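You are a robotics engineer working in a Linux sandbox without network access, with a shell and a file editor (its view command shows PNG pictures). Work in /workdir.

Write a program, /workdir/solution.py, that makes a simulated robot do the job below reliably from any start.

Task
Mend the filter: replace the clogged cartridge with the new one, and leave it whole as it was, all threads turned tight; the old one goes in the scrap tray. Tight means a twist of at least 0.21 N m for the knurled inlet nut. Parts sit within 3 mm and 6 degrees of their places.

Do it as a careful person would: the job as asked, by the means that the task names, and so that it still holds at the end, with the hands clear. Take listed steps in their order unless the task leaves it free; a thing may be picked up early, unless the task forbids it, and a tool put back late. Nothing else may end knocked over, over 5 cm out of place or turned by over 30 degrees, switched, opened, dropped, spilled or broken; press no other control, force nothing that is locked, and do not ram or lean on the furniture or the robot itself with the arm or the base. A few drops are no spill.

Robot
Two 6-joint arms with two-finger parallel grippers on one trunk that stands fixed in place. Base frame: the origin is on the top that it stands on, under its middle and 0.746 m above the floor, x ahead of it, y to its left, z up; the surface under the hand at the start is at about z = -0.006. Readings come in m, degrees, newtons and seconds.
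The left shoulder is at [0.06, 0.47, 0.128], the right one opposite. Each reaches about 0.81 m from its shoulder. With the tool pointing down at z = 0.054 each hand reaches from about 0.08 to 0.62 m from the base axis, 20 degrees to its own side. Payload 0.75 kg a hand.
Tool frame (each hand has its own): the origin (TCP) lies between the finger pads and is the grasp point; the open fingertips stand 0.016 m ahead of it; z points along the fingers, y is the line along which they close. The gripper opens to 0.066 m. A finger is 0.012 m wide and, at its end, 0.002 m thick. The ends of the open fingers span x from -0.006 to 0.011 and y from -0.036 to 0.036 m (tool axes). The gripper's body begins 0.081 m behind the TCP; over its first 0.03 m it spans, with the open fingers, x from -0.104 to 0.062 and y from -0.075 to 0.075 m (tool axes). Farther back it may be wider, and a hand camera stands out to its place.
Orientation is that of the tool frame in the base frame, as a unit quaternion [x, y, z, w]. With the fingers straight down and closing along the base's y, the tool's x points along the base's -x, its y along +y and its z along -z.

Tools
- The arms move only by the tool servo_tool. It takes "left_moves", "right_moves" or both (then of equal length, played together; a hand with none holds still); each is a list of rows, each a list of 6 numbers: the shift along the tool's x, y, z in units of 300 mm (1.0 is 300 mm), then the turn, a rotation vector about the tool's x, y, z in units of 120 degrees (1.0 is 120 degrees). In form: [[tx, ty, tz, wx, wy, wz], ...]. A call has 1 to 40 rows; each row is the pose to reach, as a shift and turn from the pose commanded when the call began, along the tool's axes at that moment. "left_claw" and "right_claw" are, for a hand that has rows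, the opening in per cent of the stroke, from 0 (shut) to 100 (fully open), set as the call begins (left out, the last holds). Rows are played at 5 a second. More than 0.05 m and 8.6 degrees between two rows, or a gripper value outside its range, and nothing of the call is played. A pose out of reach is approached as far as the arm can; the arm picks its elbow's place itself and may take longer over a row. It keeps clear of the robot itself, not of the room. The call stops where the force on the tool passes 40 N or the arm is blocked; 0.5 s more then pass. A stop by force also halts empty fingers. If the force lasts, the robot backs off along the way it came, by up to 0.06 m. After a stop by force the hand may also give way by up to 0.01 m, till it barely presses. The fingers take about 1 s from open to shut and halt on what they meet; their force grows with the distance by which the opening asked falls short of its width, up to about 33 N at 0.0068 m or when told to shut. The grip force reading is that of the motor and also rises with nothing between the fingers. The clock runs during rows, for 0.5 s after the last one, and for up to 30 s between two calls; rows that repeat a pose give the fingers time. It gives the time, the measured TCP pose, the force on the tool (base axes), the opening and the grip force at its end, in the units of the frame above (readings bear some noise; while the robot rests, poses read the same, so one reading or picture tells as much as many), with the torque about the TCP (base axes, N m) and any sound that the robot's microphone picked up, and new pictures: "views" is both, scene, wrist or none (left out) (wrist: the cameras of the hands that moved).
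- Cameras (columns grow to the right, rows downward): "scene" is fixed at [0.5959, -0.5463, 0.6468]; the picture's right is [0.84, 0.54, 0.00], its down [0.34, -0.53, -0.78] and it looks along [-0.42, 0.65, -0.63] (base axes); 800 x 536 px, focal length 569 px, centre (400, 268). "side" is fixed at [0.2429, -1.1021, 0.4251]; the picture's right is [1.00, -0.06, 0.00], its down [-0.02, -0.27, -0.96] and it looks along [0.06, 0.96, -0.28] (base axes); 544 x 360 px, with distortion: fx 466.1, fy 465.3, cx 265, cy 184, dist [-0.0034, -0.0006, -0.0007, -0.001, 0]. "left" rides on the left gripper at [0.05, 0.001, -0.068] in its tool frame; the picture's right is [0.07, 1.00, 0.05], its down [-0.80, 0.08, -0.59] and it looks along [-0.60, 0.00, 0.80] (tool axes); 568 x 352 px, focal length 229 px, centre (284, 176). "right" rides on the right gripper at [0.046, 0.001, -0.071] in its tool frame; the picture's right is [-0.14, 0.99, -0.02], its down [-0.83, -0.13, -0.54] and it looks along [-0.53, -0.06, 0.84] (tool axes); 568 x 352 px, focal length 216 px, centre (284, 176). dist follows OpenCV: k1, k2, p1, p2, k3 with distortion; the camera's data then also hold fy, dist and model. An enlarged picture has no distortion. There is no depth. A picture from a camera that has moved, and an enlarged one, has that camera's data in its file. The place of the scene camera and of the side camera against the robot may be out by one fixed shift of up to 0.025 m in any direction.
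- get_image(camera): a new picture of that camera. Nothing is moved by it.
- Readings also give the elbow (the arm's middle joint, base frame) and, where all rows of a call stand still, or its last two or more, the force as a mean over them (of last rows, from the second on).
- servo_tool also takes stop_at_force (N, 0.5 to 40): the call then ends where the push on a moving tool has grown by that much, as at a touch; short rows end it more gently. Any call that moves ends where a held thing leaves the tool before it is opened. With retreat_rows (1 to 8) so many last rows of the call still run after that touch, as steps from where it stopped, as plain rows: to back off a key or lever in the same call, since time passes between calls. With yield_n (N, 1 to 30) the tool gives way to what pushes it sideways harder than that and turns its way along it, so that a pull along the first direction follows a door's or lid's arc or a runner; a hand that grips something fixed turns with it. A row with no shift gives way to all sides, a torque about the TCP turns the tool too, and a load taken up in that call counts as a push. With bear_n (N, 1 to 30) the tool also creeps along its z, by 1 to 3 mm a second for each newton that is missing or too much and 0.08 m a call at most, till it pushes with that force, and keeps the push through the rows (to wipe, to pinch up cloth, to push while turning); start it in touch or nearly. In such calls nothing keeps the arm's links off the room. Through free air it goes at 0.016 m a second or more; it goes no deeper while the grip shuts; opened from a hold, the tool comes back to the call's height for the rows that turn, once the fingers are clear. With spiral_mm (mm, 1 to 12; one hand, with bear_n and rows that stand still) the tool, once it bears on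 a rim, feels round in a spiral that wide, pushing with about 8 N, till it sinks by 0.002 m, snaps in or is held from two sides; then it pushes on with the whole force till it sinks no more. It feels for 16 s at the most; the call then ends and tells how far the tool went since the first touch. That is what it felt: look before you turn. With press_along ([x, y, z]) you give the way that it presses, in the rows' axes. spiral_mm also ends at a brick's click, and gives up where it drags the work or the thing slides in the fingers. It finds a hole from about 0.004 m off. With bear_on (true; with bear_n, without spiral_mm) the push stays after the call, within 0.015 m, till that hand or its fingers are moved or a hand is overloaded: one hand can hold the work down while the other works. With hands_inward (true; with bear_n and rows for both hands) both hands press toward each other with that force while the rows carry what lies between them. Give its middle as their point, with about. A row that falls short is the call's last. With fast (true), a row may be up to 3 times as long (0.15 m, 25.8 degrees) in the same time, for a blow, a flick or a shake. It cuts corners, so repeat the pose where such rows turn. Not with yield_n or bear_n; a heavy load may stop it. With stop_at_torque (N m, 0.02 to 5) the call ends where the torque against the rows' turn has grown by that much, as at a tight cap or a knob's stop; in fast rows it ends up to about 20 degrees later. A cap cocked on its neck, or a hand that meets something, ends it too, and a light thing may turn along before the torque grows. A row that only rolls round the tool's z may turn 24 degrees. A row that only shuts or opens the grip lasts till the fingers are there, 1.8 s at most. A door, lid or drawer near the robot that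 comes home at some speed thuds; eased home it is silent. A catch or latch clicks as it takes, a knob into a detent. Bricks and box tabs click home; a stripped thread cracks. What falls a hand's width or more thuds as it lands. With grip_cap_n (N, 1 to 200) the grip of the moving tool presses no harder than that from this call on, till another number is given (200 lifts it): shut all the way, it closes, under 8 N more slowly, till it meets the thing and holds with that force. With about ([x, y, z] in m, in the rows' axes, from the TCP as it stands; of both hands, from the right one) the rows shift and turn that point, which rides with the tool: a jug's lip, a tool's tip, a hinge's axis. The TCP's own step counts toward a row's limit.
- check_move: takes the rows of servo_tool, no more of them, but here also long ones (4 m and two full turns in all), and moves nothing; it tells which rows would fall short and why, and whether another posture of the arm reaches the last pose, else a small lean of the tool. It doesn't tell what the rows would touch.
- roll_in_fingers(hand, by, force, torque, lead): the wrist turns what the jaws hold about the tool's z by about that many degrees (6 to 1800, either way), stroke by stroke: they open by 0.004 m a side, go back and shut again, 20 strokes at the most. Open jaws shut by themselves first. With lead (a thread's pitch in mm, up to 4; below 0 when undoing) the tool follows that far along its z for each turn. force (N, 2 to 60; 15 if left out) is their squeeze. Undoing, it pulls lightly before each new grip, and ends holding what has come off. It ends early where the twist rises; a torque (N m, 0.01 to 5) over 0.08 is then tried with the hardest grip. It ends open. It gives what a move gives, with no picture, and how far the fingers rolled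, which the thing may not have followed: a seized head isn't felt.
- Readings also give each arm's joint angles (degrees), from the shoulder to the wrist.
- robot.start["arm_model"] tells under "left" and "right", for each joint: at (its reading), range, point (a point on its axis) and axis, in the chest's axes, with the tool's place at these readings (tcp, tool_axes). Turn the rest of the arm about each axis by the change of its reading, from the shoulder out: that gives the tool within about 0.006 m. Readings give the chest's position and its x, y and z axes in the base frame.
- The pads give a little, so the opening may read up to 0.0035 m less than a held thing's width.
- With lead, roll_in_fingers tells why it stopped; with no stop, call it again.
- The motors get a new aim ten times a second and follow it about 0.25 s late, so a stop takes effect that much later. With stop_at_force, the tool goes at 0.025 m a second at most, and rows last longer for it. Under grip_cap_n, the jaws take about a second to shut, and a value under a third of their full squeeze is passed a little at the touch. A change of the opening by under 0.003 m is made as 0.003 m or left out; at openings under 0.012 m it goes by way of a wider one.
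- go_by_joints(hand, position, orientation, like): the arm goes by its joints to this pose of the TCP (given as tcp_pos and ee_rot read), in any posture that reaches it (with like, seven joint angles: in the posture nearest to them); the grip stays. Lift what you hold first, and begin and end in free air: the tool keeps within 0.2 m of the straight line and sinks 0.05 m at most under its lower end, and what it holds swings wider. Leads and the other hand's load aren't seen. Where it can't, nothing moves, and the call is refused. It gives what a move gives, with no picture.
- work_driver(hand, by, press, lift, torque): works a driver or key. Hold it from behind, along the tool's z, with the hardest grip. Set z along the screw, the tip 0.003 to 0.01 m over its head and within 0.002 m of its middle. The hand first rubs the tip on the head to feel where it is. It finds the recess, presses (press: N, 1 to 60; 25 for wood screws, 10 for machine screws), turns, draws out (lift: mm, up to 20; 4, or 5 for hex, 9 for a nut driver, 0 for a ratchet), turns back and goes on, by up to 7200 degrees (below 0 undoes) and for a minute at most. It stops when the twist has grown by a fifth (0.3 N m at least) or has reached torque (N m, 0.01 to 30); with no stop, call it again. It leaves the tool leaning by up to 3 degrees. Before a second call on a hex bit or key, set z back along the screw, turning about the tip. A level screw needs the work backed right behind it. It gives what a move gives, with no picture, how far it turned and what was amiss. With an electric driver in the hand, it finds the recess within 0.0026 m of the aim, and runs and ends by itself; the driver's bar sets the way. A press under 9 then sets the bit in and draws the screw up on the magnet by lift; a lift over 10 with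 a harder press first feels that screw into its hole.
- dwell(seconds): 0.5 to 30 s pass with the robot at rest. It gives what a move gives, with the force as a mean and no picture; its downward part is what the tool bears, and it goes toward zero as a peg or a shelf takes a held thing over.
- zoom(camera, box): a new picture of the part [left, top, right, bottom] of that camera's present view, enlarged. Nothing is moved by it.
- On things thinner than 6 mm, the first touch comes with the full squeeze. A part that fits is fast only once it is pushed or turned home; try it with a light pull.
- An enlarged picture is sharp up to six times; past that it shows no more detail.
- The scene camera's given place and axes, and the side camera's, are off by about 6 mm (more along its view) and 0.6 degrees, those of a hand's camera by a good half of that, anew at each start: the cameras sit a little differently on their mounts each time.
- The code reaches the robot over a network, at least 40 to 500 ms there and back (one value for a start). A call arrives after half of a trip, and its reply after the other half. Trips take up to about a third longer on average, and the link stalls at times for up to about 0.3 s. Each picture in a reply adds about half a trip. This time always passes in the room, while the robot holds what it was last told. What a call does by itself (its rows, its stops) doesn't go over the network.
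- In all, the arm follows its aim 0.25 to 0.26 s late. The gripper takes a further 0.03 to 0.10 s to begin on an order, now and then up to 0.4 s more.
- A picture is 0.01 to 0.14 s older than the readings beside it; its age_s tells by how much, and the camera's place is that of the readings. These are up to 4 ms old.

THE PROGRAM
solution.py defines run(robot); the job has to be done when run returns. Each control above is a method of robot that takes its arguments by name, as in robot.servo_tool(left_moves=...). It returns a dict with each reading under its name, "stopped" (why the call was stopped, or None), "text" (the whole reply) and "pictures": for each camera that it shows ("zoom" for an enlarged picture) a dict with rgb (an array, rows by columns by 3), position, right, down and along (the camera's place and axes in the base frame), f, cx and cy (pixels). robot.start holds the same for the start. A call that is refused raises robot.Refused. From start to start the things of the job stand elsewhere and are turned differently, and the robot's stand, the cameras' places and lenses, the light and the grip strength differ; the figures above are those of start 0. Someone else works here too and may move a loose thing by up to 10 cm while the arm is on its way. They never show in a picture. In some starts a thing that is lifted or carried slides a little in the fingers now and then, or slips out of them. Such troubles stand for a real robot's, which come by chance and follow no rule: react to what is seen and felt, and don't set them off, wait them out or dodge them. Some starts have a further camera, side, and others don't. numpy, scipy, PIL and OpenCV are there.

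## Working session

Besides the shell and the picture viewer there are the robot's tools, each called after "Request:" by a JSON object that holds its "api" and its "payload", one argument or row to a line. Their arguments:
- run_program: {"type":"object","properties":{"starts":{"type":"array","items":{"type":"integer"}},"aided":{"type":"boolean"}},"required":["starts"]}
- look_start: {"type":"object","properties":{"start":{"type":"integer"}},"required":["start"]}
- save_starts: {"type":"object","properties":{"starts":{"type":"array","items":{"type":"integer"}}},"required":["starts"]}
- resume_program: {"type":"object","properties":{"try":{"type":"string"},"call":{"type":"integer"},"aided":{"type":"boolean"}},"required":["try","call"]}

Start 0 reads:
clock: 0.0
left_tcp_pos: [0.3153, 0.1596, 0.287]
left_ee_rot: [0.002, 1.0, 0.005, -0.005]
left_contact_force: [0.1, 0.0, -0.7]
left_ft_torque: [-0.03, -0.01, 0.0]
left_gripper_width: 0.0661
left_grip_force: 0.1
left_joint angles: [50.5, 10.7, 0.0, 64.8, 0.1, 105.3, 50.4]
left_elbow: [0.1331, 0.3821, 0.4121]
right_tcp_pos: [0.2812, -0.0655, 0.2862]
right_ee_rot: [-0.002, 1.0, -0.007, -0.004]
right_contact_force: [0.0, 0.0, -0.4]
right_ft_torque: [0.04, -0.03, -0.01]
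right_gripper_width: 0.0661
right_grip_force: 0.1
right_joint angles: [61.3, 26.7, 0.0, 40.5, 0.1, 113.8, 61.0]
right_elbow: [0.1499, -0.3049, 0.3691]
chest position: [-0.0, 0.0, 0.128]
chest axes: [[1.0, 0.0001, 0.0], [-0.0001, 1.0, 0.0], [0.0, 0.0, 1.0]]
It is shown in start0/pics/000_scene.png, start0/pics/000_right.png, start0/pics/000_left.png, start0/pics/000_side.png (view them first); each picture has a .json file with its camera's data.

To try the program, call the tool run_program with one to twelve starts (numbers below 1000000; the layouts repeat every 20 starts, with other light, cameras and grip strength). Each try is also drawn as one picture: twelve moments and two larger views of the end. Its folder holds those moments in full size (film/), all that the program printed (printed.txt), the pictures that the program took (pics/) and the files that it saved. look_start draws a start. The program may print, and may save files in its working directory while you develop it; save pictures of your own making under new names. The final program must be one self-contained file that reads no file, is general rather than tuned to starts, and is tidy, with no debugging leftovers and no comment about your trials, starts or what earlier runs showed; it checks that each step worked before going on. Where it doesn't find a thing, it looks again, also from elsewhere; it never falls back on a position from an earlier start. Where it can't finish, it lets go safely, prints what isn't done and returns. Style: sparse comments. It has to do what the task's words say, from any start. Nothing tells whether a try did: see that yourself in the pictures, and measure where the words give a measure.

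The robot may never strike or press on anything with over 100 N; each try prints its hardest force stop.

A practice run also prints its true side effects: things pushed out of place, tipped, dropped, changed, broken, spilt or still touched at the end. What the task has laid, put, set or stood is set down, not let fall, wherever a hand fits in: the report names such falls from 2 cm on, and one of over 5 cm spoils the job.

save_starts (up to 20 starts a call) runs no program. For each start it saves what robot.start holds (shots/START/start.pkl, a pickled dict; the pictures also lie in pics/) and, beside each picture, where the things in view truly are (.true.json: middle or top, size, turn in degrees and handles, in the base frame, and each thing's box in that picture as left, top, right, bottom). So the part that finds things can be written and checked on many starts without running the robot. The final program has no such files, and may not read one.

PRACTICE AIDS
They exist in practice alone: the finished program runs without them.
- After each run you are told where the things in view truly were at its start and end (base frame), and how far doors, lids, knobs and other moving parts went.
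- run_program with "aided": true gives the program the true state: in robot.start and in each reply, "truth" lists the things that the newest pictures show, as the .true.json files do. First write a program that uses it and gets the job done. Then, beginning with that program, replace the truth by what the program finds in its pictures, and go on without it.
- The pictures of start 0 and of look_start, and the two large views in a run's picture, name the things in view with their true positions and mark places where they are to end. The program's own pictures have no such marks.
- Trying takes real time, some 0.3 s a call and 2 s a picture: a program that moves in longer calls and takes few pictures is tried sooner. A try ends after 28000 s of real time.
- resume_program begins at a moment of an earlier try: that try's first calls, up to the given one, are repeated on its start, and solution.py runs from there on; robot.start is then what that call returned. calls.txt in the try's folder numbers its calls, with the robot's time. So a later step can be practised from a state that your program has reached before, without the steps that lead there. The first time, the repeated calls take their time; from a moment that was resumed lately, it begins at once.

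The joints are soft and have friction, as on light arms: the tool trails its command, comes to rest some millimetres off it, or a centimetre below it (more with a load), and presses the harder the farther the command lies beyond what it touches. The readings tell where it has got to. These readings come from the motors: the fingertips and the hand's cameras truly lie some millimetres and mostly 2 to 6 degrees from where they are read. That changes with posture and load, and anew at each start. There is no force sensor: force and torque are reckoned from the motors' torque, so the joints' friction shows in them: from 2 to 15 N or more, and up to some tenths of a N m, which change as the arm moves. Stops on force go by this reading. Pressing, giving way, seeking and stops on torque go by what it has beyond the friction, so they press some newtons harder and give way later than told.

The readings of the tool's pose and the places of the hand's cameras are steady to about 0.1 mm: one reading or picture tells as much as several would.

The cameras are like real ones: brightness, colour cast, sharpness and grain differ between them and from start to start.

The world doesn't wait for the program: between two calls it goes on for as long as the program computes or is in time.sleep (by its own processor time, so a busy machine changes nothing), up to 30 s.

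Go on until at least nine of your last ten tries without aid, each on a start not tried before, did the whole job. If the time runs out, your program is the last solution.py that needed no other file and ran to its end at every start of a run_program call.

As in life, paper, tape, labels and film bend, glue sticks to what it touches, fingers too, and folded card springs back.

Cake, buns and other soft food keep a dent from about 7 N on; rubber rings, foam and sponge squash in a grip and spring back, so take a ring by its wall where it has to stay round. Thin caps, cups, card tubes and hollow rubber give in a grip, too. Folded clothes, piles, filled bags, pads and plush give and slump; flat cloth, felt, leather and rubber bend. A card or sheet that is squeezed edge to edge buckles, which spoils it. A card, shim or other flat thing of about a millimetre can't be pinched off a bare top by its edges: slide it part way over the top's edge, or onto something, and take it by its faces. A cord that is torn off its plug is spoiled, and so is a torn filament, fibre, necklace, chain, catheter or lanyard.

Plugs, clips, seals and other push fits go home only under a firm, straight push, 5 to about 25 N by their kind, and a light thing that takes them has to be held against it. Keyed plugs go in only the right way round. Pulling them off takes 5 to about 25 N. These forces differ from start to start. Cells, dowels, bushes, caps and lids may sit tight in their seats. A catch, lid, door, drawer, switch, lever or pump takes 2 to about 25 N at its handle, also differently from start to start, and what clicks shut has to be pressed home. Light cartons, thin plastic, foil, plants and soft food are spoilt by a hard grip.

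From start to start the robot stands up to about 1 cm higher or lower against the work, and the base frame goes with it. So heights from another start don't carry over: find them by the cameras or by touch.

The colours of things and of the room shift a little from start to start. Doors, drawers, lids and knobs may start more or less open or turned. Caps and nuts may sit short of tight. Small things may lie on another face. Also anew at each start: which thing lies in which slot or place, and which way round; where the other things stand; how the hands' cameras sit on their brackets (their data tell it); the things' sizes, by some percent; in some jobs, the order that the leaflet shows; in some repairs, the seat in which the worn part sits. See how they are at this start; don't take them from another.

```bash
cd /workdir && ls -laR . | head -50 && cat start0/pics/*.json
```

```text
.:
total 16
drwxr-xr-x  4 agent agent 4096 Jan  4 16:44 .
drwxr-xr-x 22 root  root  4096 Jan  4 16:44 ..
drwxr-xr-x  2 agent agent 4096 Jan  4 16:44 pics
drwxr-xr-x  3 agent agent 4096 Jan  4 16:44 start0

./pics:
total 8
drwxr-xr-x 2 agent agent 4096 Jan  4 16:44 .
drwxr-xr-x 4 agent agent 4096 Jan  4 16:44 ..

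./start0:
total 12
drwxr-xr-x 3 agent agent 4096 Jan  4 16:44 .
drwxr-xr-x 4 agent agent 4096 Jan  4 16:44 ..
drwxr-xr-x 2 agent agent 4096 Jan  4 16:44 pics

./start0/pics:
total 1316
drwxr-xr-x 2 agent agent   4096 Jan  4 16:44 .
drwxr-xr-x 3 agent agent   4096 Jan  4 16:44 ..
-rw-r--r-- 1 agent agent    198 Jan  1  1970 000_left.json
-rw-r--r-- 1 agent agent 282882 Jan  1  1970 000_left.png
-rw-r--r-- 1 agent agent    198 Jan  1  1970 000_right.json
-rw-r--r-- 1 agent agent 242574 Jan  1  1970 000_right.png
-rw-r--r-- 1 agent agent    198 Jan  1  1970 000_scene.json
-rw-r--r-- 1 agent agent 532242 Jan  1  1970 000_scene.png
-rw-r--r-- 1 agent agent    279 Jan  1  1970 000_side.json
-rw-r--r-- 1 agent agent 256978 Jan  1  1970 000_side.png
{"position": [0.2657, 0.1602, 0.3572], "right": [-0.0616, 0.9973, -0.0403], "down": [0.8065, 0.0736, 0.5867], "along": [0.588, 0.0036, -0.8088], "f": 229.3, "cx": 284.0, "cy": 176.0, "age_s": 0.043}{"position": [0.2353, -0.0635, 0.3581], "right": [0.1398, 0.9901, 0.0019], "down": [0.84, -0.1196, 0.5293], "along": [0.5244, -0.0724, -0.8484], "f": 216.1, "cx": 284.0, "cy": 176.0, "age_s": 0.049}{"position": [0.5959, -0.5463, 0.6468], "right": [0.8389, 0.5443, 0.0], "down": [0.3437, -0.5297, -0.7754], "along": [-0.4221, 0.6505, -0.6315], "f": 568.8, "cx": 400.0, "cy": 268.0, "age_s": 0.041}{"position": [0.2429, -1.1021, 0.4251], "right": [0.9979, -0.0648, 0.0], "down": [-0.0179, -0.2749, -0.9613], "along": [0.0623, 0.9593, -0.2755], "f": 466.1, "cx": 265.0, "cy": 184.0, "fy": 465.3, "dist": [-0.0034, -0.0006, -0.0007, -0.001, 0], "model": "radial", "age_s": 0.032}
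```

View /workdir/start0/pics/000_scene.png

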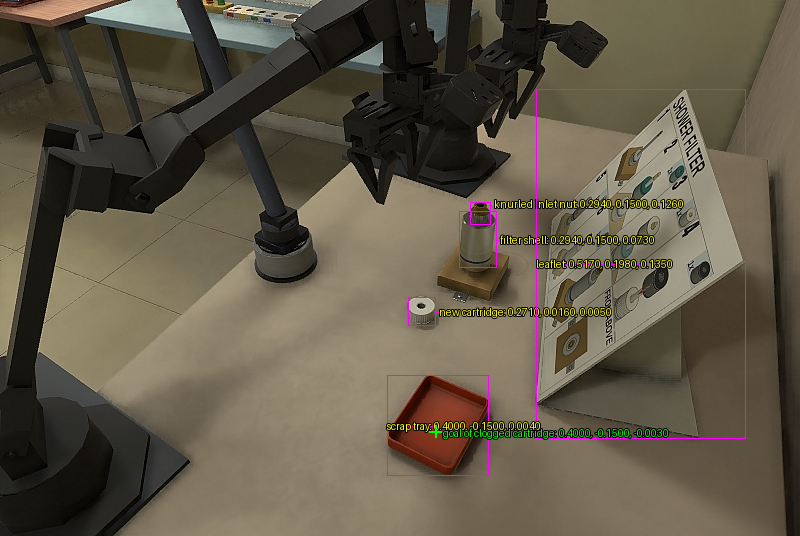

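View /workdir/start0/pics/000_right.png

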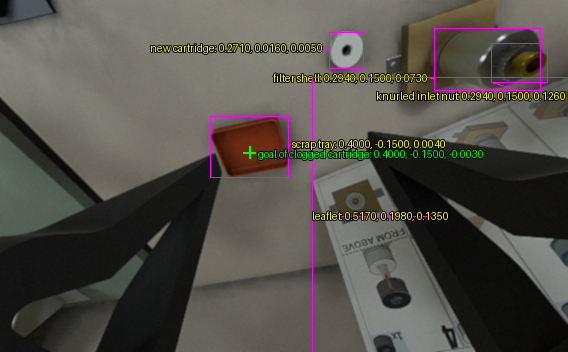

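View /workdir/start0/pics/000_left.png

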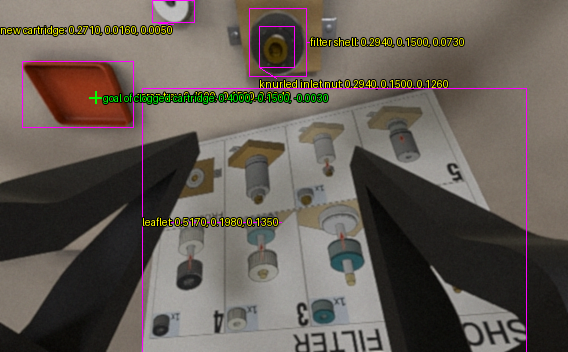

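View /workdir/start0/pics/000_side.png

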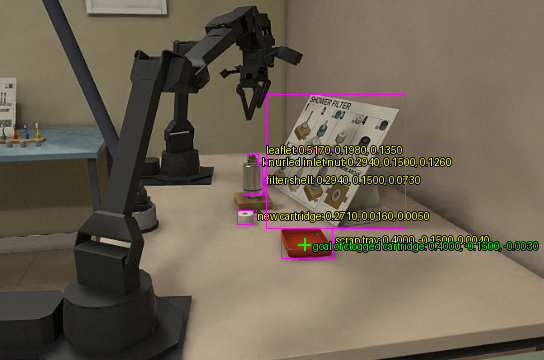

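Request:
{"api": "save_starts", "payload": {
  "starts": [0,1,2,3,4,5,6,7,8,9,10,11,12,13,14,15,16,17,18,19]
}}

```text
shots/0: start.pkl, pics/000_scene.true.json, pics/000_right.true.json, pics/000_left.true.json, pics/000_side.true.json
shots/1: start.pkl, pics/000_scene.true.json, pics/000_right.true.json, pics/000_left.true.json, pics/000_side.true.json
shots/2: start.pkl, pics/000_scene.true.json, pics/000_right.true.json, pics/000_left.true.json, pics/000_side.true.json
shots/3: start.pkl, pics/000_scene.true.json, pics/000_right.true.json, pics/000_left.true.json, pics/000_side.true.json
shots/4: start.pkl, pics/000_scene.true.json, pics/000_right.true.json, pics/000_left.true.json, pics/000_side.true.json
shots/5: start.pkl, pics/000_scene.true.json, pics/000_right.true.json, pics/000_left.true.json, pics/000_side.true.json
shots/6: start.pkl, pics/000_scene.true.json, pics/000_right.true.json, pics/000_left.true.json, pics/000_side.true.json
shots/7: start.pkl, pics/000_scene.true.json, pics/000_right.true.json, pics/000_left.true.json, pics/000_side.true.json
shots/8: start.pkl, pics/000_scene.true.json, pics/000_right.true.json, pics/000_left.true.json, pics/000_side.true.json
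shots/9: start.pkl, pics/000_scene.true.json, pics/000_right.true.json, pics/000_left.true.json, pics/000_side.true.json
shots/10: start.pkl, pics/000_scene.true.json, pics/000_right.true.json, pics/000_left.true.json, pics/000_side.true.json
shots/11: start.pkl, pics/000_scene.true.json, pics/000_right.true.json, pics/000_left.true.json, pics/000_side.true.json
shots/12: start.pkl, pics/000_scene.true.json, pics/000_right.true.json, pics/000_left.true.json, pics/000_side.true.json
shots/13: start.pkl, pics/000_scene.true.json, pics/000_right.true.json, pics/000_left.true.json, pics/000_side.true.json
shots/14: start.pkl, pics/000_scene.true.json, pics/000_right.true.json, pics/000_left.true.json, pics/000_side.true.json
shots/15: start.pkl, pics/000_scene.true.json, pics/000_right.true.json, pics/000_left.true.json, pics/000_side.true.json
shots/16: start.pkl, pics/000_scene.true.json, pics/000_right.true.json, pics/000_left.true.json, pics/000_side.true.json
shots/17: start.pkl, pics/000_scene.true.json, pics/000_right.true.json, pics/000_left.true.json, pics/000_side.true.json
shots/18: start.pkl, pics/000_scene.true.json, pics/000_right.true.json, pics/000_left.true.json, pics/000_side.true.json
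shots/19: start.pkl, pics/000_scene.true.json, pics/000_right.true.json, pics/000_left.true.json, pics/000_side.true.json
```

```bash
cd /workdir && ls -R shots | head -40; nproc; free -g; python3 -c "import cv2, scipy, numpy; print(cv2.__version__, scipy.__version__, numpy.__version__)"; pip list 2>/dev/null
```

```text
shots:
0
1
10
11
12
13
14
15
16
17
18
19
2
3
4
5
6
7
8
9

shots/0:
pics
start.pkl

shots/0/pics:
000_left.json
000_left.png
000_left.true.json
000_right.json
000_right.png
000_right.true.json
000_scene.json
000_scene.png
000_scene.true.json
000_side.json
000_side.png
000_side.true.json

2
               total        used        free      shared  buff/cache   available
Mem:               3           0           3           0           0           3
Swap:              0           0           0
4.12.0 1.16.1 2.3.5
```

```bash
cd /workdir && cat shots/0/pics/000_scene.true.json; echo; python3 -c "
import pickle,json
s=pickle.load(open('shots/0/start.pkl','rb'))
for k,v in s.items():
    if k!='pictures': print(k,':',v)
for k,v in s['pictures'].items(): print(k,{a:(b if a!='rgb' else b.shape) for a,b in v.items()})
for i in range(20):
    t=json.load(open(f'shots/{i}/pics/000_scene.true.json'))
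    print(i,t)
" | cut -c1-1800
```

```text
{"time_s": 0.0, "things": [{"name": "new cartridge", "centre": [0.271, 0.016, 0.005], "size": [0.042, 0.042, 0.022], "yaw": 84.0, "tilt": 0, "foot_top_z": [-0.006, 0.016], "box": [408, 297, 435, 325]}, {"name": "filter shell", "centre": [0.294, 0.15, 0.073], "size": [0.053, 0.053, 0.079], "yaw": -82.0, "tilt": 0, "foot_top_z": [0.034, 0.113], "box": [459, 211, 496, 267]}, {"name": "knurled inlet nut", "centre": [0.294, 0.15, 0.126], "size": [0.031, 0.031, 0.025], "yaw": 91.0, "tilt": 0, "foot_top_z": [0.113, 0.139], "box": [470, 202, 490, 224]}, {"name": "scrap", "top": [0.4, -0.15, -0.003], "size": [0.113, 0.089], "yaw": -86.0}, {"name": "leaflet", "centre": [0.517, 0.198, 0.135], "size": [0.449, 0.206, 0.284], "yaw": -71.0, "tilt": 0, "foot_top_z": [-0.006, 0.277], "box": [536, 89, 745, 438]}, {"name": "scrap tray", "centre": [0.4, -0.15, 0.004], "size": [0.119, 0.094, 0.021], "yaw": -86.0, "tilt": 0, "foot_top_z": [-0.006, 0.015], "box": [387, 375, 488, 475]}]}
stopped : None
text : clock: 0.0
left_tcp_pos: [0.3153, 0.1596, 0.287]
left_ee_rot: [0.002, 1.0, 0.005, -0.005]
left_contact_force: [0.1, 0.0, -0.7]
left_ft_torque: [-0.03, -0.01, 0.0]
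left_gripper_width: 0.0661
left_grip_force: 0.1
left_joint angles: [50.5, 10.7, 0.0, 64.8, 0.1, 105.3, 50.4]
left_elbow: [0.1331, 0.3821, 0.4121]
right_tcp_pos: [0.2812, -0.0655, 0.2862]
right_ee_rot: [-0.002, 1.0, -0.007, -0.004]
right_contact_force: [0.0, 0.0, -0.4]
right_ft_torque: [0.04, -0.03, -0.01]
right_gripper_width: 0.0661
right_grip_force: 0.1
right_joint angles: [61.3, 26.7, 0.0, 40.5, 0.1, 113.8, 61.0]
right_elbow: [0.1499, -0.3049, 0.3691]
chest position: [-0.0, 0.0, 0.128]
chest axes: [[1.0, 0.0001, 0.0], [-0.0001, 1.0, 0.0], [0.0, 0.0, 1.0]]
clock : 0.0
left_tcp_pos : [0.3153, 0.1596, 0.287]
left_ee_rot : [0.002, 1.0, 0.005, -0.005]
left_contact_force : [0.1, 0.0, -0.7]
left_ft_torque : [-0.03, -0.01, 0.0]
left_gripper_width : 0.0661
left_grip_force : 0.1
left_joint angles : [50.5, 10.7, 0.0, 64.8, 0.1, 105.3, 50.4]
left_elbow : [0.1331, 0.3821, 0.4121]
right_tcp_pos : [0.2812, -0.0655, 0.2862]
right_ee_rot : [-0.002, 1.0, -0.007, -0.004]
right_contact_force : [0.0, 0.0, -0.4]
right_ft_torque : [0.04, -0.03, -0.01]
right_gripper_width : 0.0661
right_grip_force : 0.1
right_joint angles : [61.3, 26.7, 0.0, 40.5, 0.1, 113.8, 61.0]
right_elbow : [0.1499, -0.3049, 0.3691]
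chest position : [-0.0, 0.0, 0.128]
chest axes : [[1.0, 0.0001, 0.0], [-0.0001, 1.0, 0.0], [0.0, 0.0, 1.0]]
arm_model : {'left': {'at': [50.54, 10.72, 0.01, 64.82, 0.09, 105.31, 50.35], 'range': [[-175.0, 175.0], [-104.0, 70.0], [0.0, 0.0], [2.0, 178.0], [-175.0, 175.0], [-105.0, 126.0], [-175.0, 175.0]], 'point': [[0.06, 0.47, -0.048], [0.06, 0.47, 0.0], [0.06, 0.47, 0.0], [0.1326, 0.3817, 0.2837], [0.2557, 0.2322, 0.3337], [0.3173, 0.1575, 0.3587], [0.3162, 0.1586, 0.2539]], 'axis': [[0.0, 0.0, -1.0], [0.7721, 0.6356, 0.0], [0.0, 0.0, 0.0], [0.7721, 0.6356, 0.0], [-0.6154, 0.7476, -0.2498], [0.7723, 0.6352, -0.0016], [0.0106, -0.0103, 0.9999]], 'slides': [False, False, False, False, False, False, False], 'tcp': [0.3152, 0.1595, 0.1589], 'tool_axes': [[-0.9999, 0.0029, 0.0098], [0.003, 0.9999, 0.0103], [-0.0098, 0.0103, -0.9999]]}, 'right': {'at': [61.28, 26.67, 0.0, 40.49, 0.1, 113.84, 61.04], 'range': [[-175.0, 175.0], [-104.0, 70.0], [0.0, 0.0], [2.0, 178.0], [-175.0, 175.0], [-105.0, 126.0], [-175.0, 175.0]], 'point': [[0.06, -0.47, -0.048], [0.06, -0.47, 0.0], [0.06, -0.47, 0.0], [0.1503, -0.3052, 0.2414], [0.2388, -0.1436, 0.319], [0.2831, -0.0628, 0.3578], [0.2821, -0.0643, 0.2531]], 'axis': [[0.0, 0.0, 1.0], [-0.877, 0.4805, 0.0], [0.0, 0.0, 0.0], [-0.877, 0.4805, 0.0], [0.4428, 0.8083, 0.3881], [-0.8773, 0.4799, 0.0016], [-0.0099, -0.0146, -0.9998]], 'slides': [False, False, False, False, False, False, False], 'tcp': [0.2812, -0.0657, 0.1581], 'tool_axes': [[-1.0, -0.0041, 0.0091], [-0.0042, 0.9999, -0.0146], [-0.0091, -0.0146, -0.9999]]}}
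scene {'position': array([ 0.5959, -0.5463,  0.6468]), 'right': array([0.8389, 0.5443, 0.    ]), 'down': array([ 0.3437, -0.5297, -0.7754]), 'along': array([-0.4221,  0.6505, -0.6315]), 'f': 568.8, 'cx': 400.0, 'cy': 268.0, 'age_s': 0.041, 'rgb': (536, 800, 3)}
right {'position': array([ 0.2353, -0.0635,  0.3581]), 'right': array([0.1398, 0.9901, 0.0019]), 'down': array([ 0.84  , -0.1196,  0.5293]), 'along': array([ 0.5244, -0.0724, -0.8484]), 'f': 216.1, 'cx': 284.0, 'cy': 176.0, 'age_s': 0.049, 'rgb': (352, 568, 3)}
left {'position': array([0.2657, 0.1602, 0.3572]), 'right': array([-0.0616,  0.9973, -0.0403]), 'down': array([0.8065, 0.0736, 0.5867]), 'along': array([ 0.588 ,  0.0036, -0.8088]), 'f': 229.3, 'cx': 284.0, 'cy': 176.0, 'age_s': 0.043, 'rgb': (352, 568, 3)}
side {'position': array([ 0.2429, -1.1021,  0.4251]), 'right': array([ 0.9979, -0.0648,  0.    ]), 'down': array([-0.0179, -0.2749, -0.9613]), 'along': array([ 0.0623,  0.9593, -0.2755]), 'f': 466.1, 'cx': 265.0, 'cy': 184.0, 'fy': 465.3, 'dist': array([-0.0034, -0.0006, -0.0007, -0.001 ,  0.    ]), 'model': 'radial', 'age_s': 0.032, 'rgb': (360, 544, 3)}
0 {'time_s': 0.0, 'things': [{'name': 'new cartridge', 'centre': [0.271, 0.016, 0.005], 'size': [0.042, 0.042, 0.022], 'yaw': 84.0, 'tilt': 0, 'foot_top_z': [-0.006, 0.016], 'box': [408, 297, 435, 325]}, {'name': 'filter shell', 'centre': [0.294, 0.15, 0.073], 'size': [0.053, 0.053, 0.079], 'yaw': -82.0, 'tilt': 0, 'foot_top_z': [0.034, 0.113], 'box': [459, 211, 496, 267]}, {'name': 'knurled inlet nut', 'centre': [0.294, 0.15, 0.126], 'size': [0.031, 0.031, 0.025], 'yaw': 91.0, 'tilt': 0, 'foot_top_z': [0.113, 0.139], 'box': [470, 202, 490, 224]}, {'name': 'scrap', 'top': [0.4, -0.15, -0.003], 'size': [0.113, 0.089], 'yaw': -86.0}, {'name': 'leaflet', 'centre':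 [0.517, 0.198, 0.135], 'size': [0.449, 0.206, 0.284], 'yaw': -71.0, 'tilt': 0, 'foot_top_z': [-0.006, 0.277], 'box': [536, 89, 745, 438]}, {'name': 'scrap tray', 'centre': [0.4, -0.15, 0.004], 'size': [0.119, 0.094, 0.021], 'yaw': -86.0, 'tilt': 0, 'foot_top_z': [-0.006, 0.015], 'box': [387, 375, 488, 475]}]}
1 {'time_s': 0.0, 'things': [{'name': 'new cartridge', 'centre': [0.101, -0.025, 0.006], 'size': [0.043, 0.043, 0.023], 'yaw': 69.0, 'tilt': 0, 'foot_top_z': [-0.006, 0.017], 'box': [439, 358, 473, 395]}, {'name': 'filter shell', 'centre': [0.254, 0.14, 0.075], 'size': [0.054, 0.054, 0.08], 'yaw': -93.0, 'tilt': 0, 'foot_top_z': [0.035, 0.115], 'box': [251, 319, 303, 392]}, {'name': 'knurled inlet nut', 'centre': [0.254, 0.14, 0.131], 'size': [0.031, 0.031, 0.026], 'yaw': -173.0, 'tilt': 0, 'foot_top_z': [0.118, 0.144], 'box': [259, 314, 287, 345]}, {'name': 'scrap', 'top': [0.272, -0.014, -0.002], 'size': [0.108, 0.091], 'yaw': -77.0}, {'name': 'scrap tray', 'centre': [0.272, -0.014, 0.005], 'size': [0.113, 0.097, 0.021], 'yaw': -77.0, 'tilt': 0, 'foot_top_z': [-0.006, 0.015], 'box': [310, 270, 406, 355]}, {'name': 'leaflet', 'centre': [0.499, 0.146, 0.125], 'size': [0.415, 0.19, 0.262], 'yaw': -80.0, 'tilt': 0, 'foot_top_z': [-0.006, 0.256], 'box': [0, 62, 310, 433]}]}
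2 {'time_s': 0.0, 'things': [{'name': 'new cartridge', 'centre': [0.206, -0.029, 0.005], 'size': [0.044, 0.044, 0.024], 'yaw': -155.0, 'tilt': 0, 'foot_top_z': [-0.007, 0.017], 'box': [414, 368, 450, 406]}, {'name': 'filter shell', 'centre': [0.198, 0.158, 0.077], 'size': [0.056, 0.056, 0.083], 'yaw': -82.0, 'tilt': 0, 'foot_top_z': [0.035, 0.118], 'box': [289, 381, 349, 476]}, {'name': 'knurled inlet nut', 'centre': [0.198, 0.158, 0.131], 'size': [0.032, 0.032, 0.027], 'yaw': -82.0, 'tilt': 0, 'foot_top_z': [0.118, 0.145], 'box': [300, 369, 334, 407]}, {'name': 'scrap', 'top': [0.285, -0.142, -0.003], 'size': [0.106, 0.093], 'yaw': -87.0}, {'name': 'leaflet', 'centre': [0.458, 0.111, 0.127], 'size': [0.423, 0.194, 0.267], 'yaw': -88.0, 'tilt': 0, 'foot_top_z': [-0.007, 0.26], 'box': [30, 115, 381, 490]}]}
3 {'time_s': 0.0, 'things': [{'name': 'new cartridge', 'centre': [0.197, -0.007, 0.005], 'size': [0.043, 0.043, 0.023], 'yaw': -16.0, 'tilt': 0, 'foot_top_z': [-0.006, 0.016], 'box': [380, 227, 406, 255]}, {'name': 'filter shell', 'centre': [0.134, -0.115, 0.074], 'size': [0.054, 0.054, 0.08], 'yaw': 79.0, 'tilt': 0, 'foot_top_z': [0.034, 0.114], 'box': [396, 242, 434, 302]}, {'name': 'knurled inlet nut', 'centre': [0.134, -0.115, 0.127], 'size': [0.031, 0.031, 0.026], 'yaw': 79.0, 'tilt': 0, 'foot_top_z': [0.114, 0.14], 'box': [404, 236, 426, 262]}, {'name': 'scrap', 'top': [0.144, 0.191, -0.003], 'size': [0.106, 0.089], 'yaw': 70.0}, {'name': 'scrap tray', 'centre': [0.144, 0.191, 0.004], 'size': [0.112, 0.094, 0.021], 'yaw': 70.0, 'tilt': 0, 'foot_top_z': [-0.006, 0.015], 'box': [260, 169, 329, 229]}]}
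4 {'time_s': 0.0, 'things': [{'name': 'new cartridge', 'centre': [0.356, -0.061, 0.004], 'size': [0.043, 0.043, 0.023], 'yaw': 28.0, 'tilt': 0, 'foot_top_z': [-0.007, 0.015], 'box': [414, 392, 446, 428]}, {'name': 'filter shell', 'centre': [0.268, 0.108, 0.073], 'size': [0.054, 0.054, 0.079], 'yaw': -87.0, 'tilt': 0, 'foot_top_z': [0.033, 0.113], 'box': [423, 251, 461, 311]}, {'name': 'knurled inlet nut', 'centre': [0.268, 0.108, 0.127], 'size': [0.031, 0.031, 0.026], 'yaw': -115.0, 'tilt': 0, 'foot_top_z': [0.114, 0.14], 'box': [433, 240, 454, 265]}, {'name': 'scrap', 'top': [0.216, -0.042, -0.003], 'size': [0.108, 0.093], 'yaw': 156.0}, {'name': 'scrap tray', 'centre': [0.216, -0.042, 0.003], 'size': [0.114, 0.099, 0.021], 'yaw': 156.0, 'tilt': 0, 'foot_top_z': [-0.007, 0.014], 'box': [310, 319, 402, 399]}, {'name': 'leaflet', 'centre': [0.588, 0.027, 0.125], 'size': [0.418, 0.192, 0.264], 'yaw': -86.0, 'tilt': 0, 'foot_top_z': [-0.007, 0.257], 'box': [494, 213, 766, 536]}]}
5 {'time_s': 0.0, 'things': [{'name': 'new cartridge', 'centre': [0.34, 0.252, 0.012], 'size': [0.044, 0.044, 0.024], 'yaw': 150.0, 'tilt': 0, 'foot_top_z': [0.0, 0.024], 'box': [225, 391, 258, 426]}, {'name': 'filter shell', 'centre': [0.281, 0.135, 0.084], 'size': [0.056, 0.056, 0.083], 'yaw': -94.0, 'tilt': 0, 'foot_top_z': [0.043, 0.125], 'box': [302, 334, 348, 397]}, {'name': 'knurled inlet nut', 'centre': [0.281, 0.135, 0.141], 'size': [0.033, 0.033, 0.027], 'yaw': -31.0, 'tilt': 0, 'foot_top_z': [0.127, 0.154], 'box': [310, 334, 335, 361]}, {'name': 'scrap', 'top': [0.26, -0.021, 0.004], 'size': [0.111, 0.088], 'yaw': -160.0}]}
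6 {'time_s': 0.0, 'things': [{'name': 'new cartridge', 'centre': [0.262, 0.133, 0.003], 'size': [0.043, 0.043, 0.023], 'yaw': -5.0, 'tilt': 0, 'foot_top_z': [-0.009, 0.014], 'box': [317, 298, 344, 325]}, {'name': 'filter shell', 'centre': [0.139, 0.086, 0.073], 'size': [0.055, 0.055, 0.081], 'yaw': -83.0, 'tilt': 0, 'foot_top_z': [0.033, 0.114], 'box': [257, 290, 300, 354]}, {'name': 'knurled inlet nut', 'centre': [0.139, 0.086, 0.128], 'size': [0.032, 0.032, 0.026], 'yaw': -95.0, 'tilt': 0, 'foot_top_z': [0.115, 0.141], 'box': [264, 279, 287, 305]}, {'name': 'scrap', 'top': [0.204, -0.135, -0.005], 'size': [0.111, 0.089], 'yaw': -28.0}, {'name': 'leaflet', 'centre': [0.455, 0.186, 0.116], 'size': [0.396, 0.182, 0.25], 'yaw': -82.0, 'tilt': 0, 'foot_top_z': [-0.009, 0.241], 'box': [289, 98, 515, 329]}]}
7 {'time_s': 0.0, 'things': [{'name': 'new cartridge', 'centre': [0.234, 0.029, 0.007], 'size': [0.045, 0.045, 0.024], 'yaw': 160.0, 'tilt': 0, 'foot_top_z': [-0.005, 0.019], 'box': [418, 364, 445, 393]}, {'name': 'filter shell', 'centre': [0.277, 0.137, 0.08], 'size': [0.057, 0.057, 0.083], 'yaw': -84.0, 'tilt': 0, 'foot_top_z': [0.038, 0.121], 'box': [345, 336, 384, 397]}, {'name': 'knurled inlet nut', 'centre': [0.277, 0.137, 0.136], 'size': [0.033, 0.033, 0.027], 'yaw': -161.0, 'tilt': 0, 'foot_top_z': [0.123, 0.15], 'box': [353, 326, 375, 351]}, {'name': 'scrap', 'top': [0.358, -0.105, -0.001], 'size': [0.112, 0.09], 'yaw': -174.0}, {'name': 'scrap tray', 'centre': [0.358, -0.105, 0.006], 'size': [0.118, 0.096, 0.021], 'yaw': -174.0, 'tilt': 0, 'foot_top_z': [-0.005, 0.016], 'box': [393, 284, 470, 338]}, {'name': 'leaflet', 'centre': [0.616, 0.074, 0.134], 'size': [0.44, 0.202, 0.278], 'yaw': -82.0, 'tilt': 0, 'foot_top_z': [-0.005, 0.273], 'box': [125, 139, 382, 367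]}]}
8 {'time_s': 0.0, 'things': [{'name': 'new cartridge', 'centre': [0.284, 0.153, 0.009], 'size': [0.044, 0.044, 0.024], 'yaw': -74.0, 'tilt': 5, 'foot_top_z': [-0.005, 0.023], 'box': [195, 417, 239, 461]}, {'name': 'filter shell', 'centre': [0.266, 0.068, 0.079], 'size': [0.056, 0.056, 0.082], 'yaw': -84.0, 'tilt': 0, 'foot_top_z': [0.038, 0.12], 'box': [254, 332, 313, 417]}, {'name': 'knurled inlet nut', 'centre': [0.266, 0.068, 0.136], 'size': [0.032, 0.032, 0.027], 'yaw': 103.0, 'tilt': 0, 'foot_top_z': [0.123, 0.149], 'box': [263, 321, 295, 356]}, {'name': 'scrap', 'top': [0.359, -0.21, -0.001], 'size': [0.105, 0.09], 'yaw': -87.0}, {'name': 'scrap tray', 'centre': [0.359, -0.21, 0.006], 'size': [0.111, 0.096, 0.021], 'yaw': -87.0, 'tilt': 0, 'foot_top_z': [-0.004, 0.017], 'box': [381, 251, 479, 322]}, {'name': 'leaflet', 'centre': [0.537, -0.031, 0.138], 'size': [0.451, 0.207, 0.285], 'yaw': -76.0, 'tilt': 0, 'foot_top_z': [-0.004, 0.28], 'box': [50, 38, 412, 396]}]}
9 {'time_s': 0.0, 'things': [{'name': 'new cartridge', 'centre': [0.278, 0.036, 0.002], 'size': [0.044, 0.044, 0.024], 'yaw': -61.0, 'tilt': 0, 'foot_top_z': [-0.01, 0.014], 'box': [393, 292, 416, 319]}, {'name': 'filter shell', 'centre': [0.229, 0.122, 0.074], 'size': [0.056, 0.056, 0.083], 'yaw': -84.0, 'tilt': 0, 'foot_top_z': [0.033, 0.116], 'box': [371, 301, 406, 354]}, {'name': 'knurled inlet nut', 'centre': [0.229, 0.122, 0.13], 'size': [0.033, 0.033, 0.027], 'yaw': 118.0, 'tilt': 0, 'foot_top_z': [0.116, 0.143], 'box': [378, 298, 398, 321]}, {'name': 'scrap', 'top': [0.307, -0.149, -0.006], 'size': [0.107, 0.091], 'yaw': -82.0}, {'name': 'scrap tray', 'centre': [0.307, -0.149, 0.001], 'size': [0.112, 0.097, 0.021], 'yaw': -82.0, 'tilt': 0, 'foot_top_z': [-0.01, 0.011], 'box': [424, 214, 493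, 273]}, {'name': 'leaflet', 'centre': [0.565, 0.199, 0.133], 'size': [0.453, 0.208, 0.286], 'yaw': -83.0, 'tilt': 0, 'foot_top_z': [-0.01, 0.276], 'box': [70, 83, 355, 383]}]}
10 {'time_s': 0.0, 'things': [{'name': 'new cartridge', 'centre': [0.338, 0.084, 0.005], 'size': [0.043, 0.043, 0.023], 'yaw': -134.0, 'tilt': 0, 'foot_top_z': [-0.006, 0.017], 'box': [265, 341, 305, 382]}, {'name': 'filter shell', 'centre': [0.224, 0.122, 0.075], 'size': [0.055, 0.055, 0.081], 'yaw': -80.0, 'tilt': 0, 'foot_top_z': [0.035, 0.116], 'box': [353, 302, 409, 391]}, {'name': 'knurled inlet nut', 'centre': [0.224, 0.122, 0.129], 'size': [0.032, 0.032, 0.026], 'yaw': -80.0, 'tilt': 0, 'foot_top_z': [0.116, 0.142], 'box': [365, 289, 397, 326]}, {'name': 'scrap', 'top': [0.35, -0.14, -0.002], 'size': [0.111, 0.088], 'yaw': -96.0}, {'name': 'scrap tray', 'centre': [0.35, -0.14, 0.004], 'size': [0.116, 0.093, 0.021], 'yaw': -96.0, 'tilt': 0, 'foot_top_z': [-0.006, 0.015], 'box': [262, 211, 349, 277]}, {'name': 'leaflet', 'centre': [0.544, 0.068, 0.119], 'size': [0.397, 0.182, 0.251], 'yaw': -91.0, 'tilt': 0, 'foot_top_z': [-0.006, 0.244], 'box': [0, 78, 234, 501]}]}
11 {'time_s': 0.0, 'things': [{'name': 'new cartridge', 'centre': [0.165, 0.026, 0.002], 'size': [0.042, 0.042, 0.023], 'yaw': 131.0, 'tilt': 0, 'foot_top_z': [-0.01, 0.013], 'box': [306, 284, 340, 320]}, {'name': 'filter shell', 'centre': [0.301, 0.073, 0.07], 'size': [0.054, 0.054, 0.079], 'yaw': -80.0, 'tilt': 0, 'foot_top_z': [0.031, 0.11], 'box': [404, 271, 451, 342]}, {'name': 'knurled inlet nut', 'centre': [0.301, 0.073, 0.122], 'size': [0.031, 0.031, 0.025], 'yaw': -80.0, 'tilt': 0, 'foot_top_z': [0.11, 0.135], 'box': [414, 268, 441, 298]}, {'name': 'scrap', 'top': [0.255, -0.107, -0.006], 'size': [0.111, 0.092], 'yaw': 23.0},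 {'name': 'scrap tray', 'centre': [0.255, -0.107, 0.001], 'size': [0.117, 0.097, 0.021], 'yaw': 23.0, 'tilt': 0, 'foot_top_z': [-0.01, 0.012], 'box': [238, 364, 357, 465]}, {'name': 'leaflet', 'centre': [0.508, 0.224, 0.117], 'size': [0.4, 0.183, 0.253], 'yaw': -71.0, 'tilt': 0, 'foot_top_z': [-0.01, 0.243], 'box': [512, 114, 765, 531]}]}
12 {'time_s': 0.0, 'things': [{'name': 'new cartridge', 'centre': [0.08, -0.072, 0.004], 'size': [0.043, 0.043, 0.023], 'yaw': -124.0, 'tilt': 0, 'foot_top_z': [-0.008, 0.015], 'box': [328, 444, 363, 482]}, {'name': 'filter shell', 'centre': [0.269, -0.002, 0.073], 'size': [0.054, 0.054, 0.08], 'yaw': -95.0, 'tilt': 0, 'foot_top_z': [0.033, 0.114], 'box': [362, 286, 401, 349]}, {'name': 'knurled inlet nut', 'centre': [0.269, -0.002, 0.127], 'size': [0.032, 0.032, 0.026], 'yaw': 104.0, 'tilt': 0, 'foot_top_z': [0.114, 0.14], 'box': [370, 277, 393, 303]}, {'name': 'scrap', 'top': [0.317, -0.288, -0.004], 'size': [0.106, 0.093], 'yaw': -86.0}, {'name': 'scrap tray', 'centre': [0.317, -0.288, 0.003], 'size': [0.111, 0.099, 0.021], 'yaw': -86.0, 'tilt': 0, 'foot_top_z': [-0.008, 0.013], 'box': [526, 371, 625, 456]}]}
13 {'time_s': 0.0, 'things': [{'name': 'new cartridge', 'centre': [0.325, 0.113, 0.006], 'size': [0.044, 0.044, 0.024], 'yaw': -28.0, 'tilt': 0, 'foot_top_z': [-0.006, 0.018], 'box': [440, 307, 469, 338]}, {'name': 'filter shell', 'centre': [0.237, 0.172, 0.078], 'size': [0.056, 0.056, 0.082], 'yaw': -76.0, 'tilt': 0, 'foot_top_z': [0.036, 0.119], 'box': [369, 259, 406, 320]}, {'name': 'knurled inlet nut', 'centre': [0.237, 0.172, 0.132], 'size': [0.032, 0.032, 0.026], 'yaw': -76.0, 'tilt': 0, 'foot_top_z': [0.119, 0.145], 'box': [376, 253, 398, 278]}, {'name': 'scrap', 'top': [0.383, -0.106, -0.002], 'size': [0.111, 0.092], 'yaw':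 -75.0}, {'name': 'leaflet', 'centre': [0.502, 0.212, 0.117], 'size': [0.389, 0.179, 0.246], 'yaw': -91.0, 'tilt': 0, 'foot_top_z': [-0.006, 0.24], 'box': [413, 69, 638, 347]}]}
14 {'time_s': 0.0, 'things': [{'name': 'new cartridge', 'centre': [0.211, -0.107, 0.01], 'size': [0.042, 0.042, 0.023], 'yaw': 78.0, 'tilt': 0, 'foot_top_z': [-0.001, 0.021], 'box': [400, 337, 424, 364]}, {'name': 'filter shell', 'centre': [0.217, 0.094, 0.078], 'size': [0.054, 0.054, 0.079], 'yaw': -99.0, 'tilt': 0, 'foot_top_z': [0.039, 0.118], 'box': [292, 264, 326, 314]}, {'name': 'knurled inlet nut', 'centre': [0.217, 0.094, 0.132], 'size': [0.031, 0.031, 0.025], 'yaw': -62.0, 'tilt': 0, 'foot_top_z': [0.12, 0.145], 'box': [298, 260, 316, 281]}, {'name': 'scrap', 'top': [0.228, -0.233, 0.002], 'size': [0.113, 0.091], 'yaw': -111.0}, {'name': 'leaflet', 'centre': [0.48, 0.014, 0.133], 'size': [0.425, 0.195, 0.269], 'yaw': -112.0, 'tilt': 0, 'foot_top_z': [-0.001, 0.267], 'box': [303, 64, 519, 319]}, {'name': 'scrap tray', 'centre': [0.228, -0.233, 0.009], 'size': [0.119, 0.096, 0.021], 'yaw': -111.0, 'tilt': 0, 'foot_top_z': [-0.001, 0.019], 'box': [440, 331, 524, 406]}]}
15 {'time_s': 0.0, 'things': [{'name': 'new cartridge', 'centre': [0.222, -0.014, 0.01], 'size': [0.044, 0.044, 0.023], 'yaw': -44.0, 'tilt': 0, 'foot_top_z': [-0.001, 0.022], 'box': [331, 407, 369, 449]}, {'name': 'filter shell', 'centre': [0.34, 0.011, 0.081], 'size': [0.055, 0.055, 0.081], 'yaw': -98.0, 'tilt': 0, 'foot_top_z': [0.04, 0.122], 'box': [232, 311, 289, 388]}, {'name': 'knurled inlet nut', 'centre': [0.34, 0.011, 0.135], 'size': [0.032, 0.032, 0.026], 'yaw': -98.0, 'tilt': 0, 'foot_top_z': [0.122, 0.148], 'box': [240, 310, 271, 342]}, {'name': 'scrap', 'top': [0.327, -0.22, 0.003], 'size': [0.11, 0.087], 'yaw':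 -46.0}, {'name': 'scrap tray', 'centre': [0.327, -0.22, 0.009], 'size': [0.116, 0.093, 0.021], 'yaw': -46.0, 'tilt': 0, 'foot_top_z': [-0.001, 0.02], 'box': [371, 245, 441, 319]}, {'name': 'leaflet', 'centre': [0.628, -0.121, 0.123], 'size': [0.395, 0.181, 0.249], 'yaw': -80.0, 'tilt': 0, 'foot_top_z': [-0.001, 0.248], 'box': [17, 0, 342, 330]}]}
16 {'time_s': 0.0, 'things': [{'name': 'new cartridge', 'centre': [0.342, 0.025, 0.011], 'size': [0.043, 0.043, 0.023], 'yaw': 155.0, 'tilt': 0, 'foot_top_z': [0.0, 0.022], 'box': [210, 366, 247, 402]}, {'name': 'filter shell', 'centre': [0.243, 0.009, 0.08], 'size': [0.054, 0.054, 0.08], 'yaw': -97.0, 'tilt': 0, 'foot_top_z': [0.04, 0.12], 'box': [260, 331, 313, 411]}, {'name': 'knurled inlet nut', 'centre': [0.243, 0.009, 0.134], 'size': [0.031, 0.031, 0.026], 'yaw': 97.0, 'tilt': 0, 'foot_top_z': [0.121, 0.147], 'box': [269, 319, 298, 351]}, {'name': 'scrap', 'top': [0.134, -0.119, 0.003], 'size': [0.107, 0.093], 'yaw': -54.0}, {'name': 'scrap tray', 'centre': [0.134, -0.119, 0.01], 'size': [0.113, 0.099, 0.022], 'yaw': -54.0, 'tilt': 0, 'foot_top_z': [0.0, 0.021], 'box': [385, 359, 468, 435]}, {'name': 'leaflet', 'centre': [0.51, -0.025, 0.124], 'size': [0.393, 0.18, 0.248], 'yaw': -90.0, 'tilt': 0, 'foot_top_z': [0.0, 0.248], 'box': [0, 151, 321, 426]}]}
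17 {'time_s': 0.0, 'things': [{'name': 'new cartridge', 'centre': [0.132, -0.121, 0.012], 'size': [0.044, 0.044, 0.023], 'yaw': -148.0, 'tilt': 0, 'foot_top_z': [0.0, 0.023], 'box': [436, 227, 466, 260]}, {'name': 'filter shell', 'centre': [0.14, 0.081, 0.083], 'size': [0.056, 0.056, 0.082], 'yaw': -92.0, 'tilt': 0, 'foot_top_z': [0.042, 0.124], 'box': [395, 292, 442, 365]}, {'name': 'knurled inlet nut', 'centre': [0.14, 0.081, 0.137], 'size': [0.032, 0.032, 0.026], 'yaw': -92.0, 'tilt': 0, 'foot_top_z': [0.124, 0.15], 'box': [405, 289, 433, 320]}, {'name': 'scrap', 'top': [0.239, -0.058, 0.004], 'size': [0.109, 0.093], 'yaw': 99.0}, {'name': 'leaflet', 'centre': [0.474, 0.12, 0.13], 'size': [0.412, 0.189, 0.26], 'yaw': -94.0, 'tilt': 0, 'foot_top_z': [0.0, 0.26], 'box': [0, 84, 286, 507]}, {'name': 'scrap tray', 'centre': [0.239, -0.058, 0.011], 'size': [0.114, 0.099, 0.022], 'yaw': 99.0, 'tilt': 0, 'foot_top_z': [0.0, 0.021], 'box': [353, 229, 406, 302]}]}
18 {'time_s': 0.0, 'things': [{'name': 'new cartridge', 'centre': [0.352, 0.053, 0.011], 'size': [0.043, 0.043, 0.023], 'yaw': -94.0, 'tilt': 0, 'foot_top_z': [0.0, 0.023], 'box': [477, 356, 511, 391]}, {'name': 'filter shell', 'centre': [0.264, 0.105, 0.082], 'size': [0.055, 0.055, 0.081], 'yaw': -81.0, 'tilt': 0, 'foot_top_z': [0.041, 0.122], 'box': [449, 255, 492, 321]}, {'name': 'knurled inlet nut', 'centre': [0.264, 0.105, 0.136], 'size': [0.032, 0.032, 0.026], 'yaw': 159.0, 'tilt': 0, 'foot_top_z': [0.123, 0.149], 'box': [460, 245, 484, 272]}, {'name': 'scrap', 'top': [0.264, -0.116, 0.003], 'size': [0.112, 0.093], 'yaw': -54.0}, {'name': 'scrap tray', 'centre': [0.264, -0.116, 0.01], 'size': [0.117, 0.099, 0.021], 'yaw': -54.0, 'tilt': 0, 'foot_top_z': [0.0, 0.02], 'box': [314, 370, 402, 458]}, {'name': 'leaflet',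 'centre': [0.522, 0.25, 0.122], 'size': [0.389, 0.178, 0.246], 'yaw': -75.0, 'tilt': 0, 'foot_top_z': [0.0, 0.245], 'box': [573, 157, 793, 505]}]}
19 {'time_s': 0.0, 'things': [{'name': 'new cartridge', 'centre': [0.09, 0.087, 0.006], 'size': [0.042, 0.042, 0.023], 'yaw': 93.0, 'tilt': 0, 'foot_top_z': [-0.006, 0.017], 'box': [366, 438, 405, 482]}, {'name': 'filter shell', 'centre': [0.218, 0.052, 0.074], 'size': [0.054, 0.054, 0.079], 'yaw': -84.0, 'tilt': 0, 'foot_top_z': [0.035, 0.114], 'box': [300, 308, 350, 387]}, {'name': 'knurled inlet nut', 'centre': [0.218, 0.052, 0.129], 'size': [0.031, 0.031, 0.025], 'yaw': 168.0, 'tilt': 0, 'foot_top_z': [0.116, 0.142], 'box': [309, 293, 337, 324]}, {'name': 'scrap', 'top': [0.205, -0.195, -0.002], 'size': [0.106, 0.091], 'yaw': 98.0}, {'name': 'leaflet', 'centre': [0.484, 0.085, 0.131], 'size': [0.433, 0.199, 0.274], 'yaw': -79.0, 'tilt': 0, 'foot_top_z': [-0.006, 0.268], 'box': [0, 89, 332, 445]}, {'name': 'scrap tray', 'centre': [0.205, -0.195, 0.005], 'size': [0.111, 0.096, 0.021], 'yaw': 98.0, 'tilt': 0, 'foot_top_z': [-0.006, 0.015], 'box': [416, 281, 510, 346]}]}
```

```bash
cd /workdir && python3 -c "
from PIL import Image
for k in range(0,20,4):
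    W=Image.new('RGB',(1600,1072))
    for j in range(4):
        im=Image.open(f'shots/{k+j}/pics/000_scene.png'); print(im.size)
        W.paste(im,(800*(j%2),536*(j//2)))
    W.save(f'pics/m{k}.png')
"
```

```text
(800, 536)
(800, 536)
(800, 536)
(800, 536)
(800, 536)
(800, 536)
(800, 536)
(800, 536)
(800, 536)
(800, 536)
(800, 536)
(800, 536)
(800, 536)
(800, 536)
(800, 536)
(800, 536)
(800, 536)
(800, 536)
(800, 536)
(800, 536)
```

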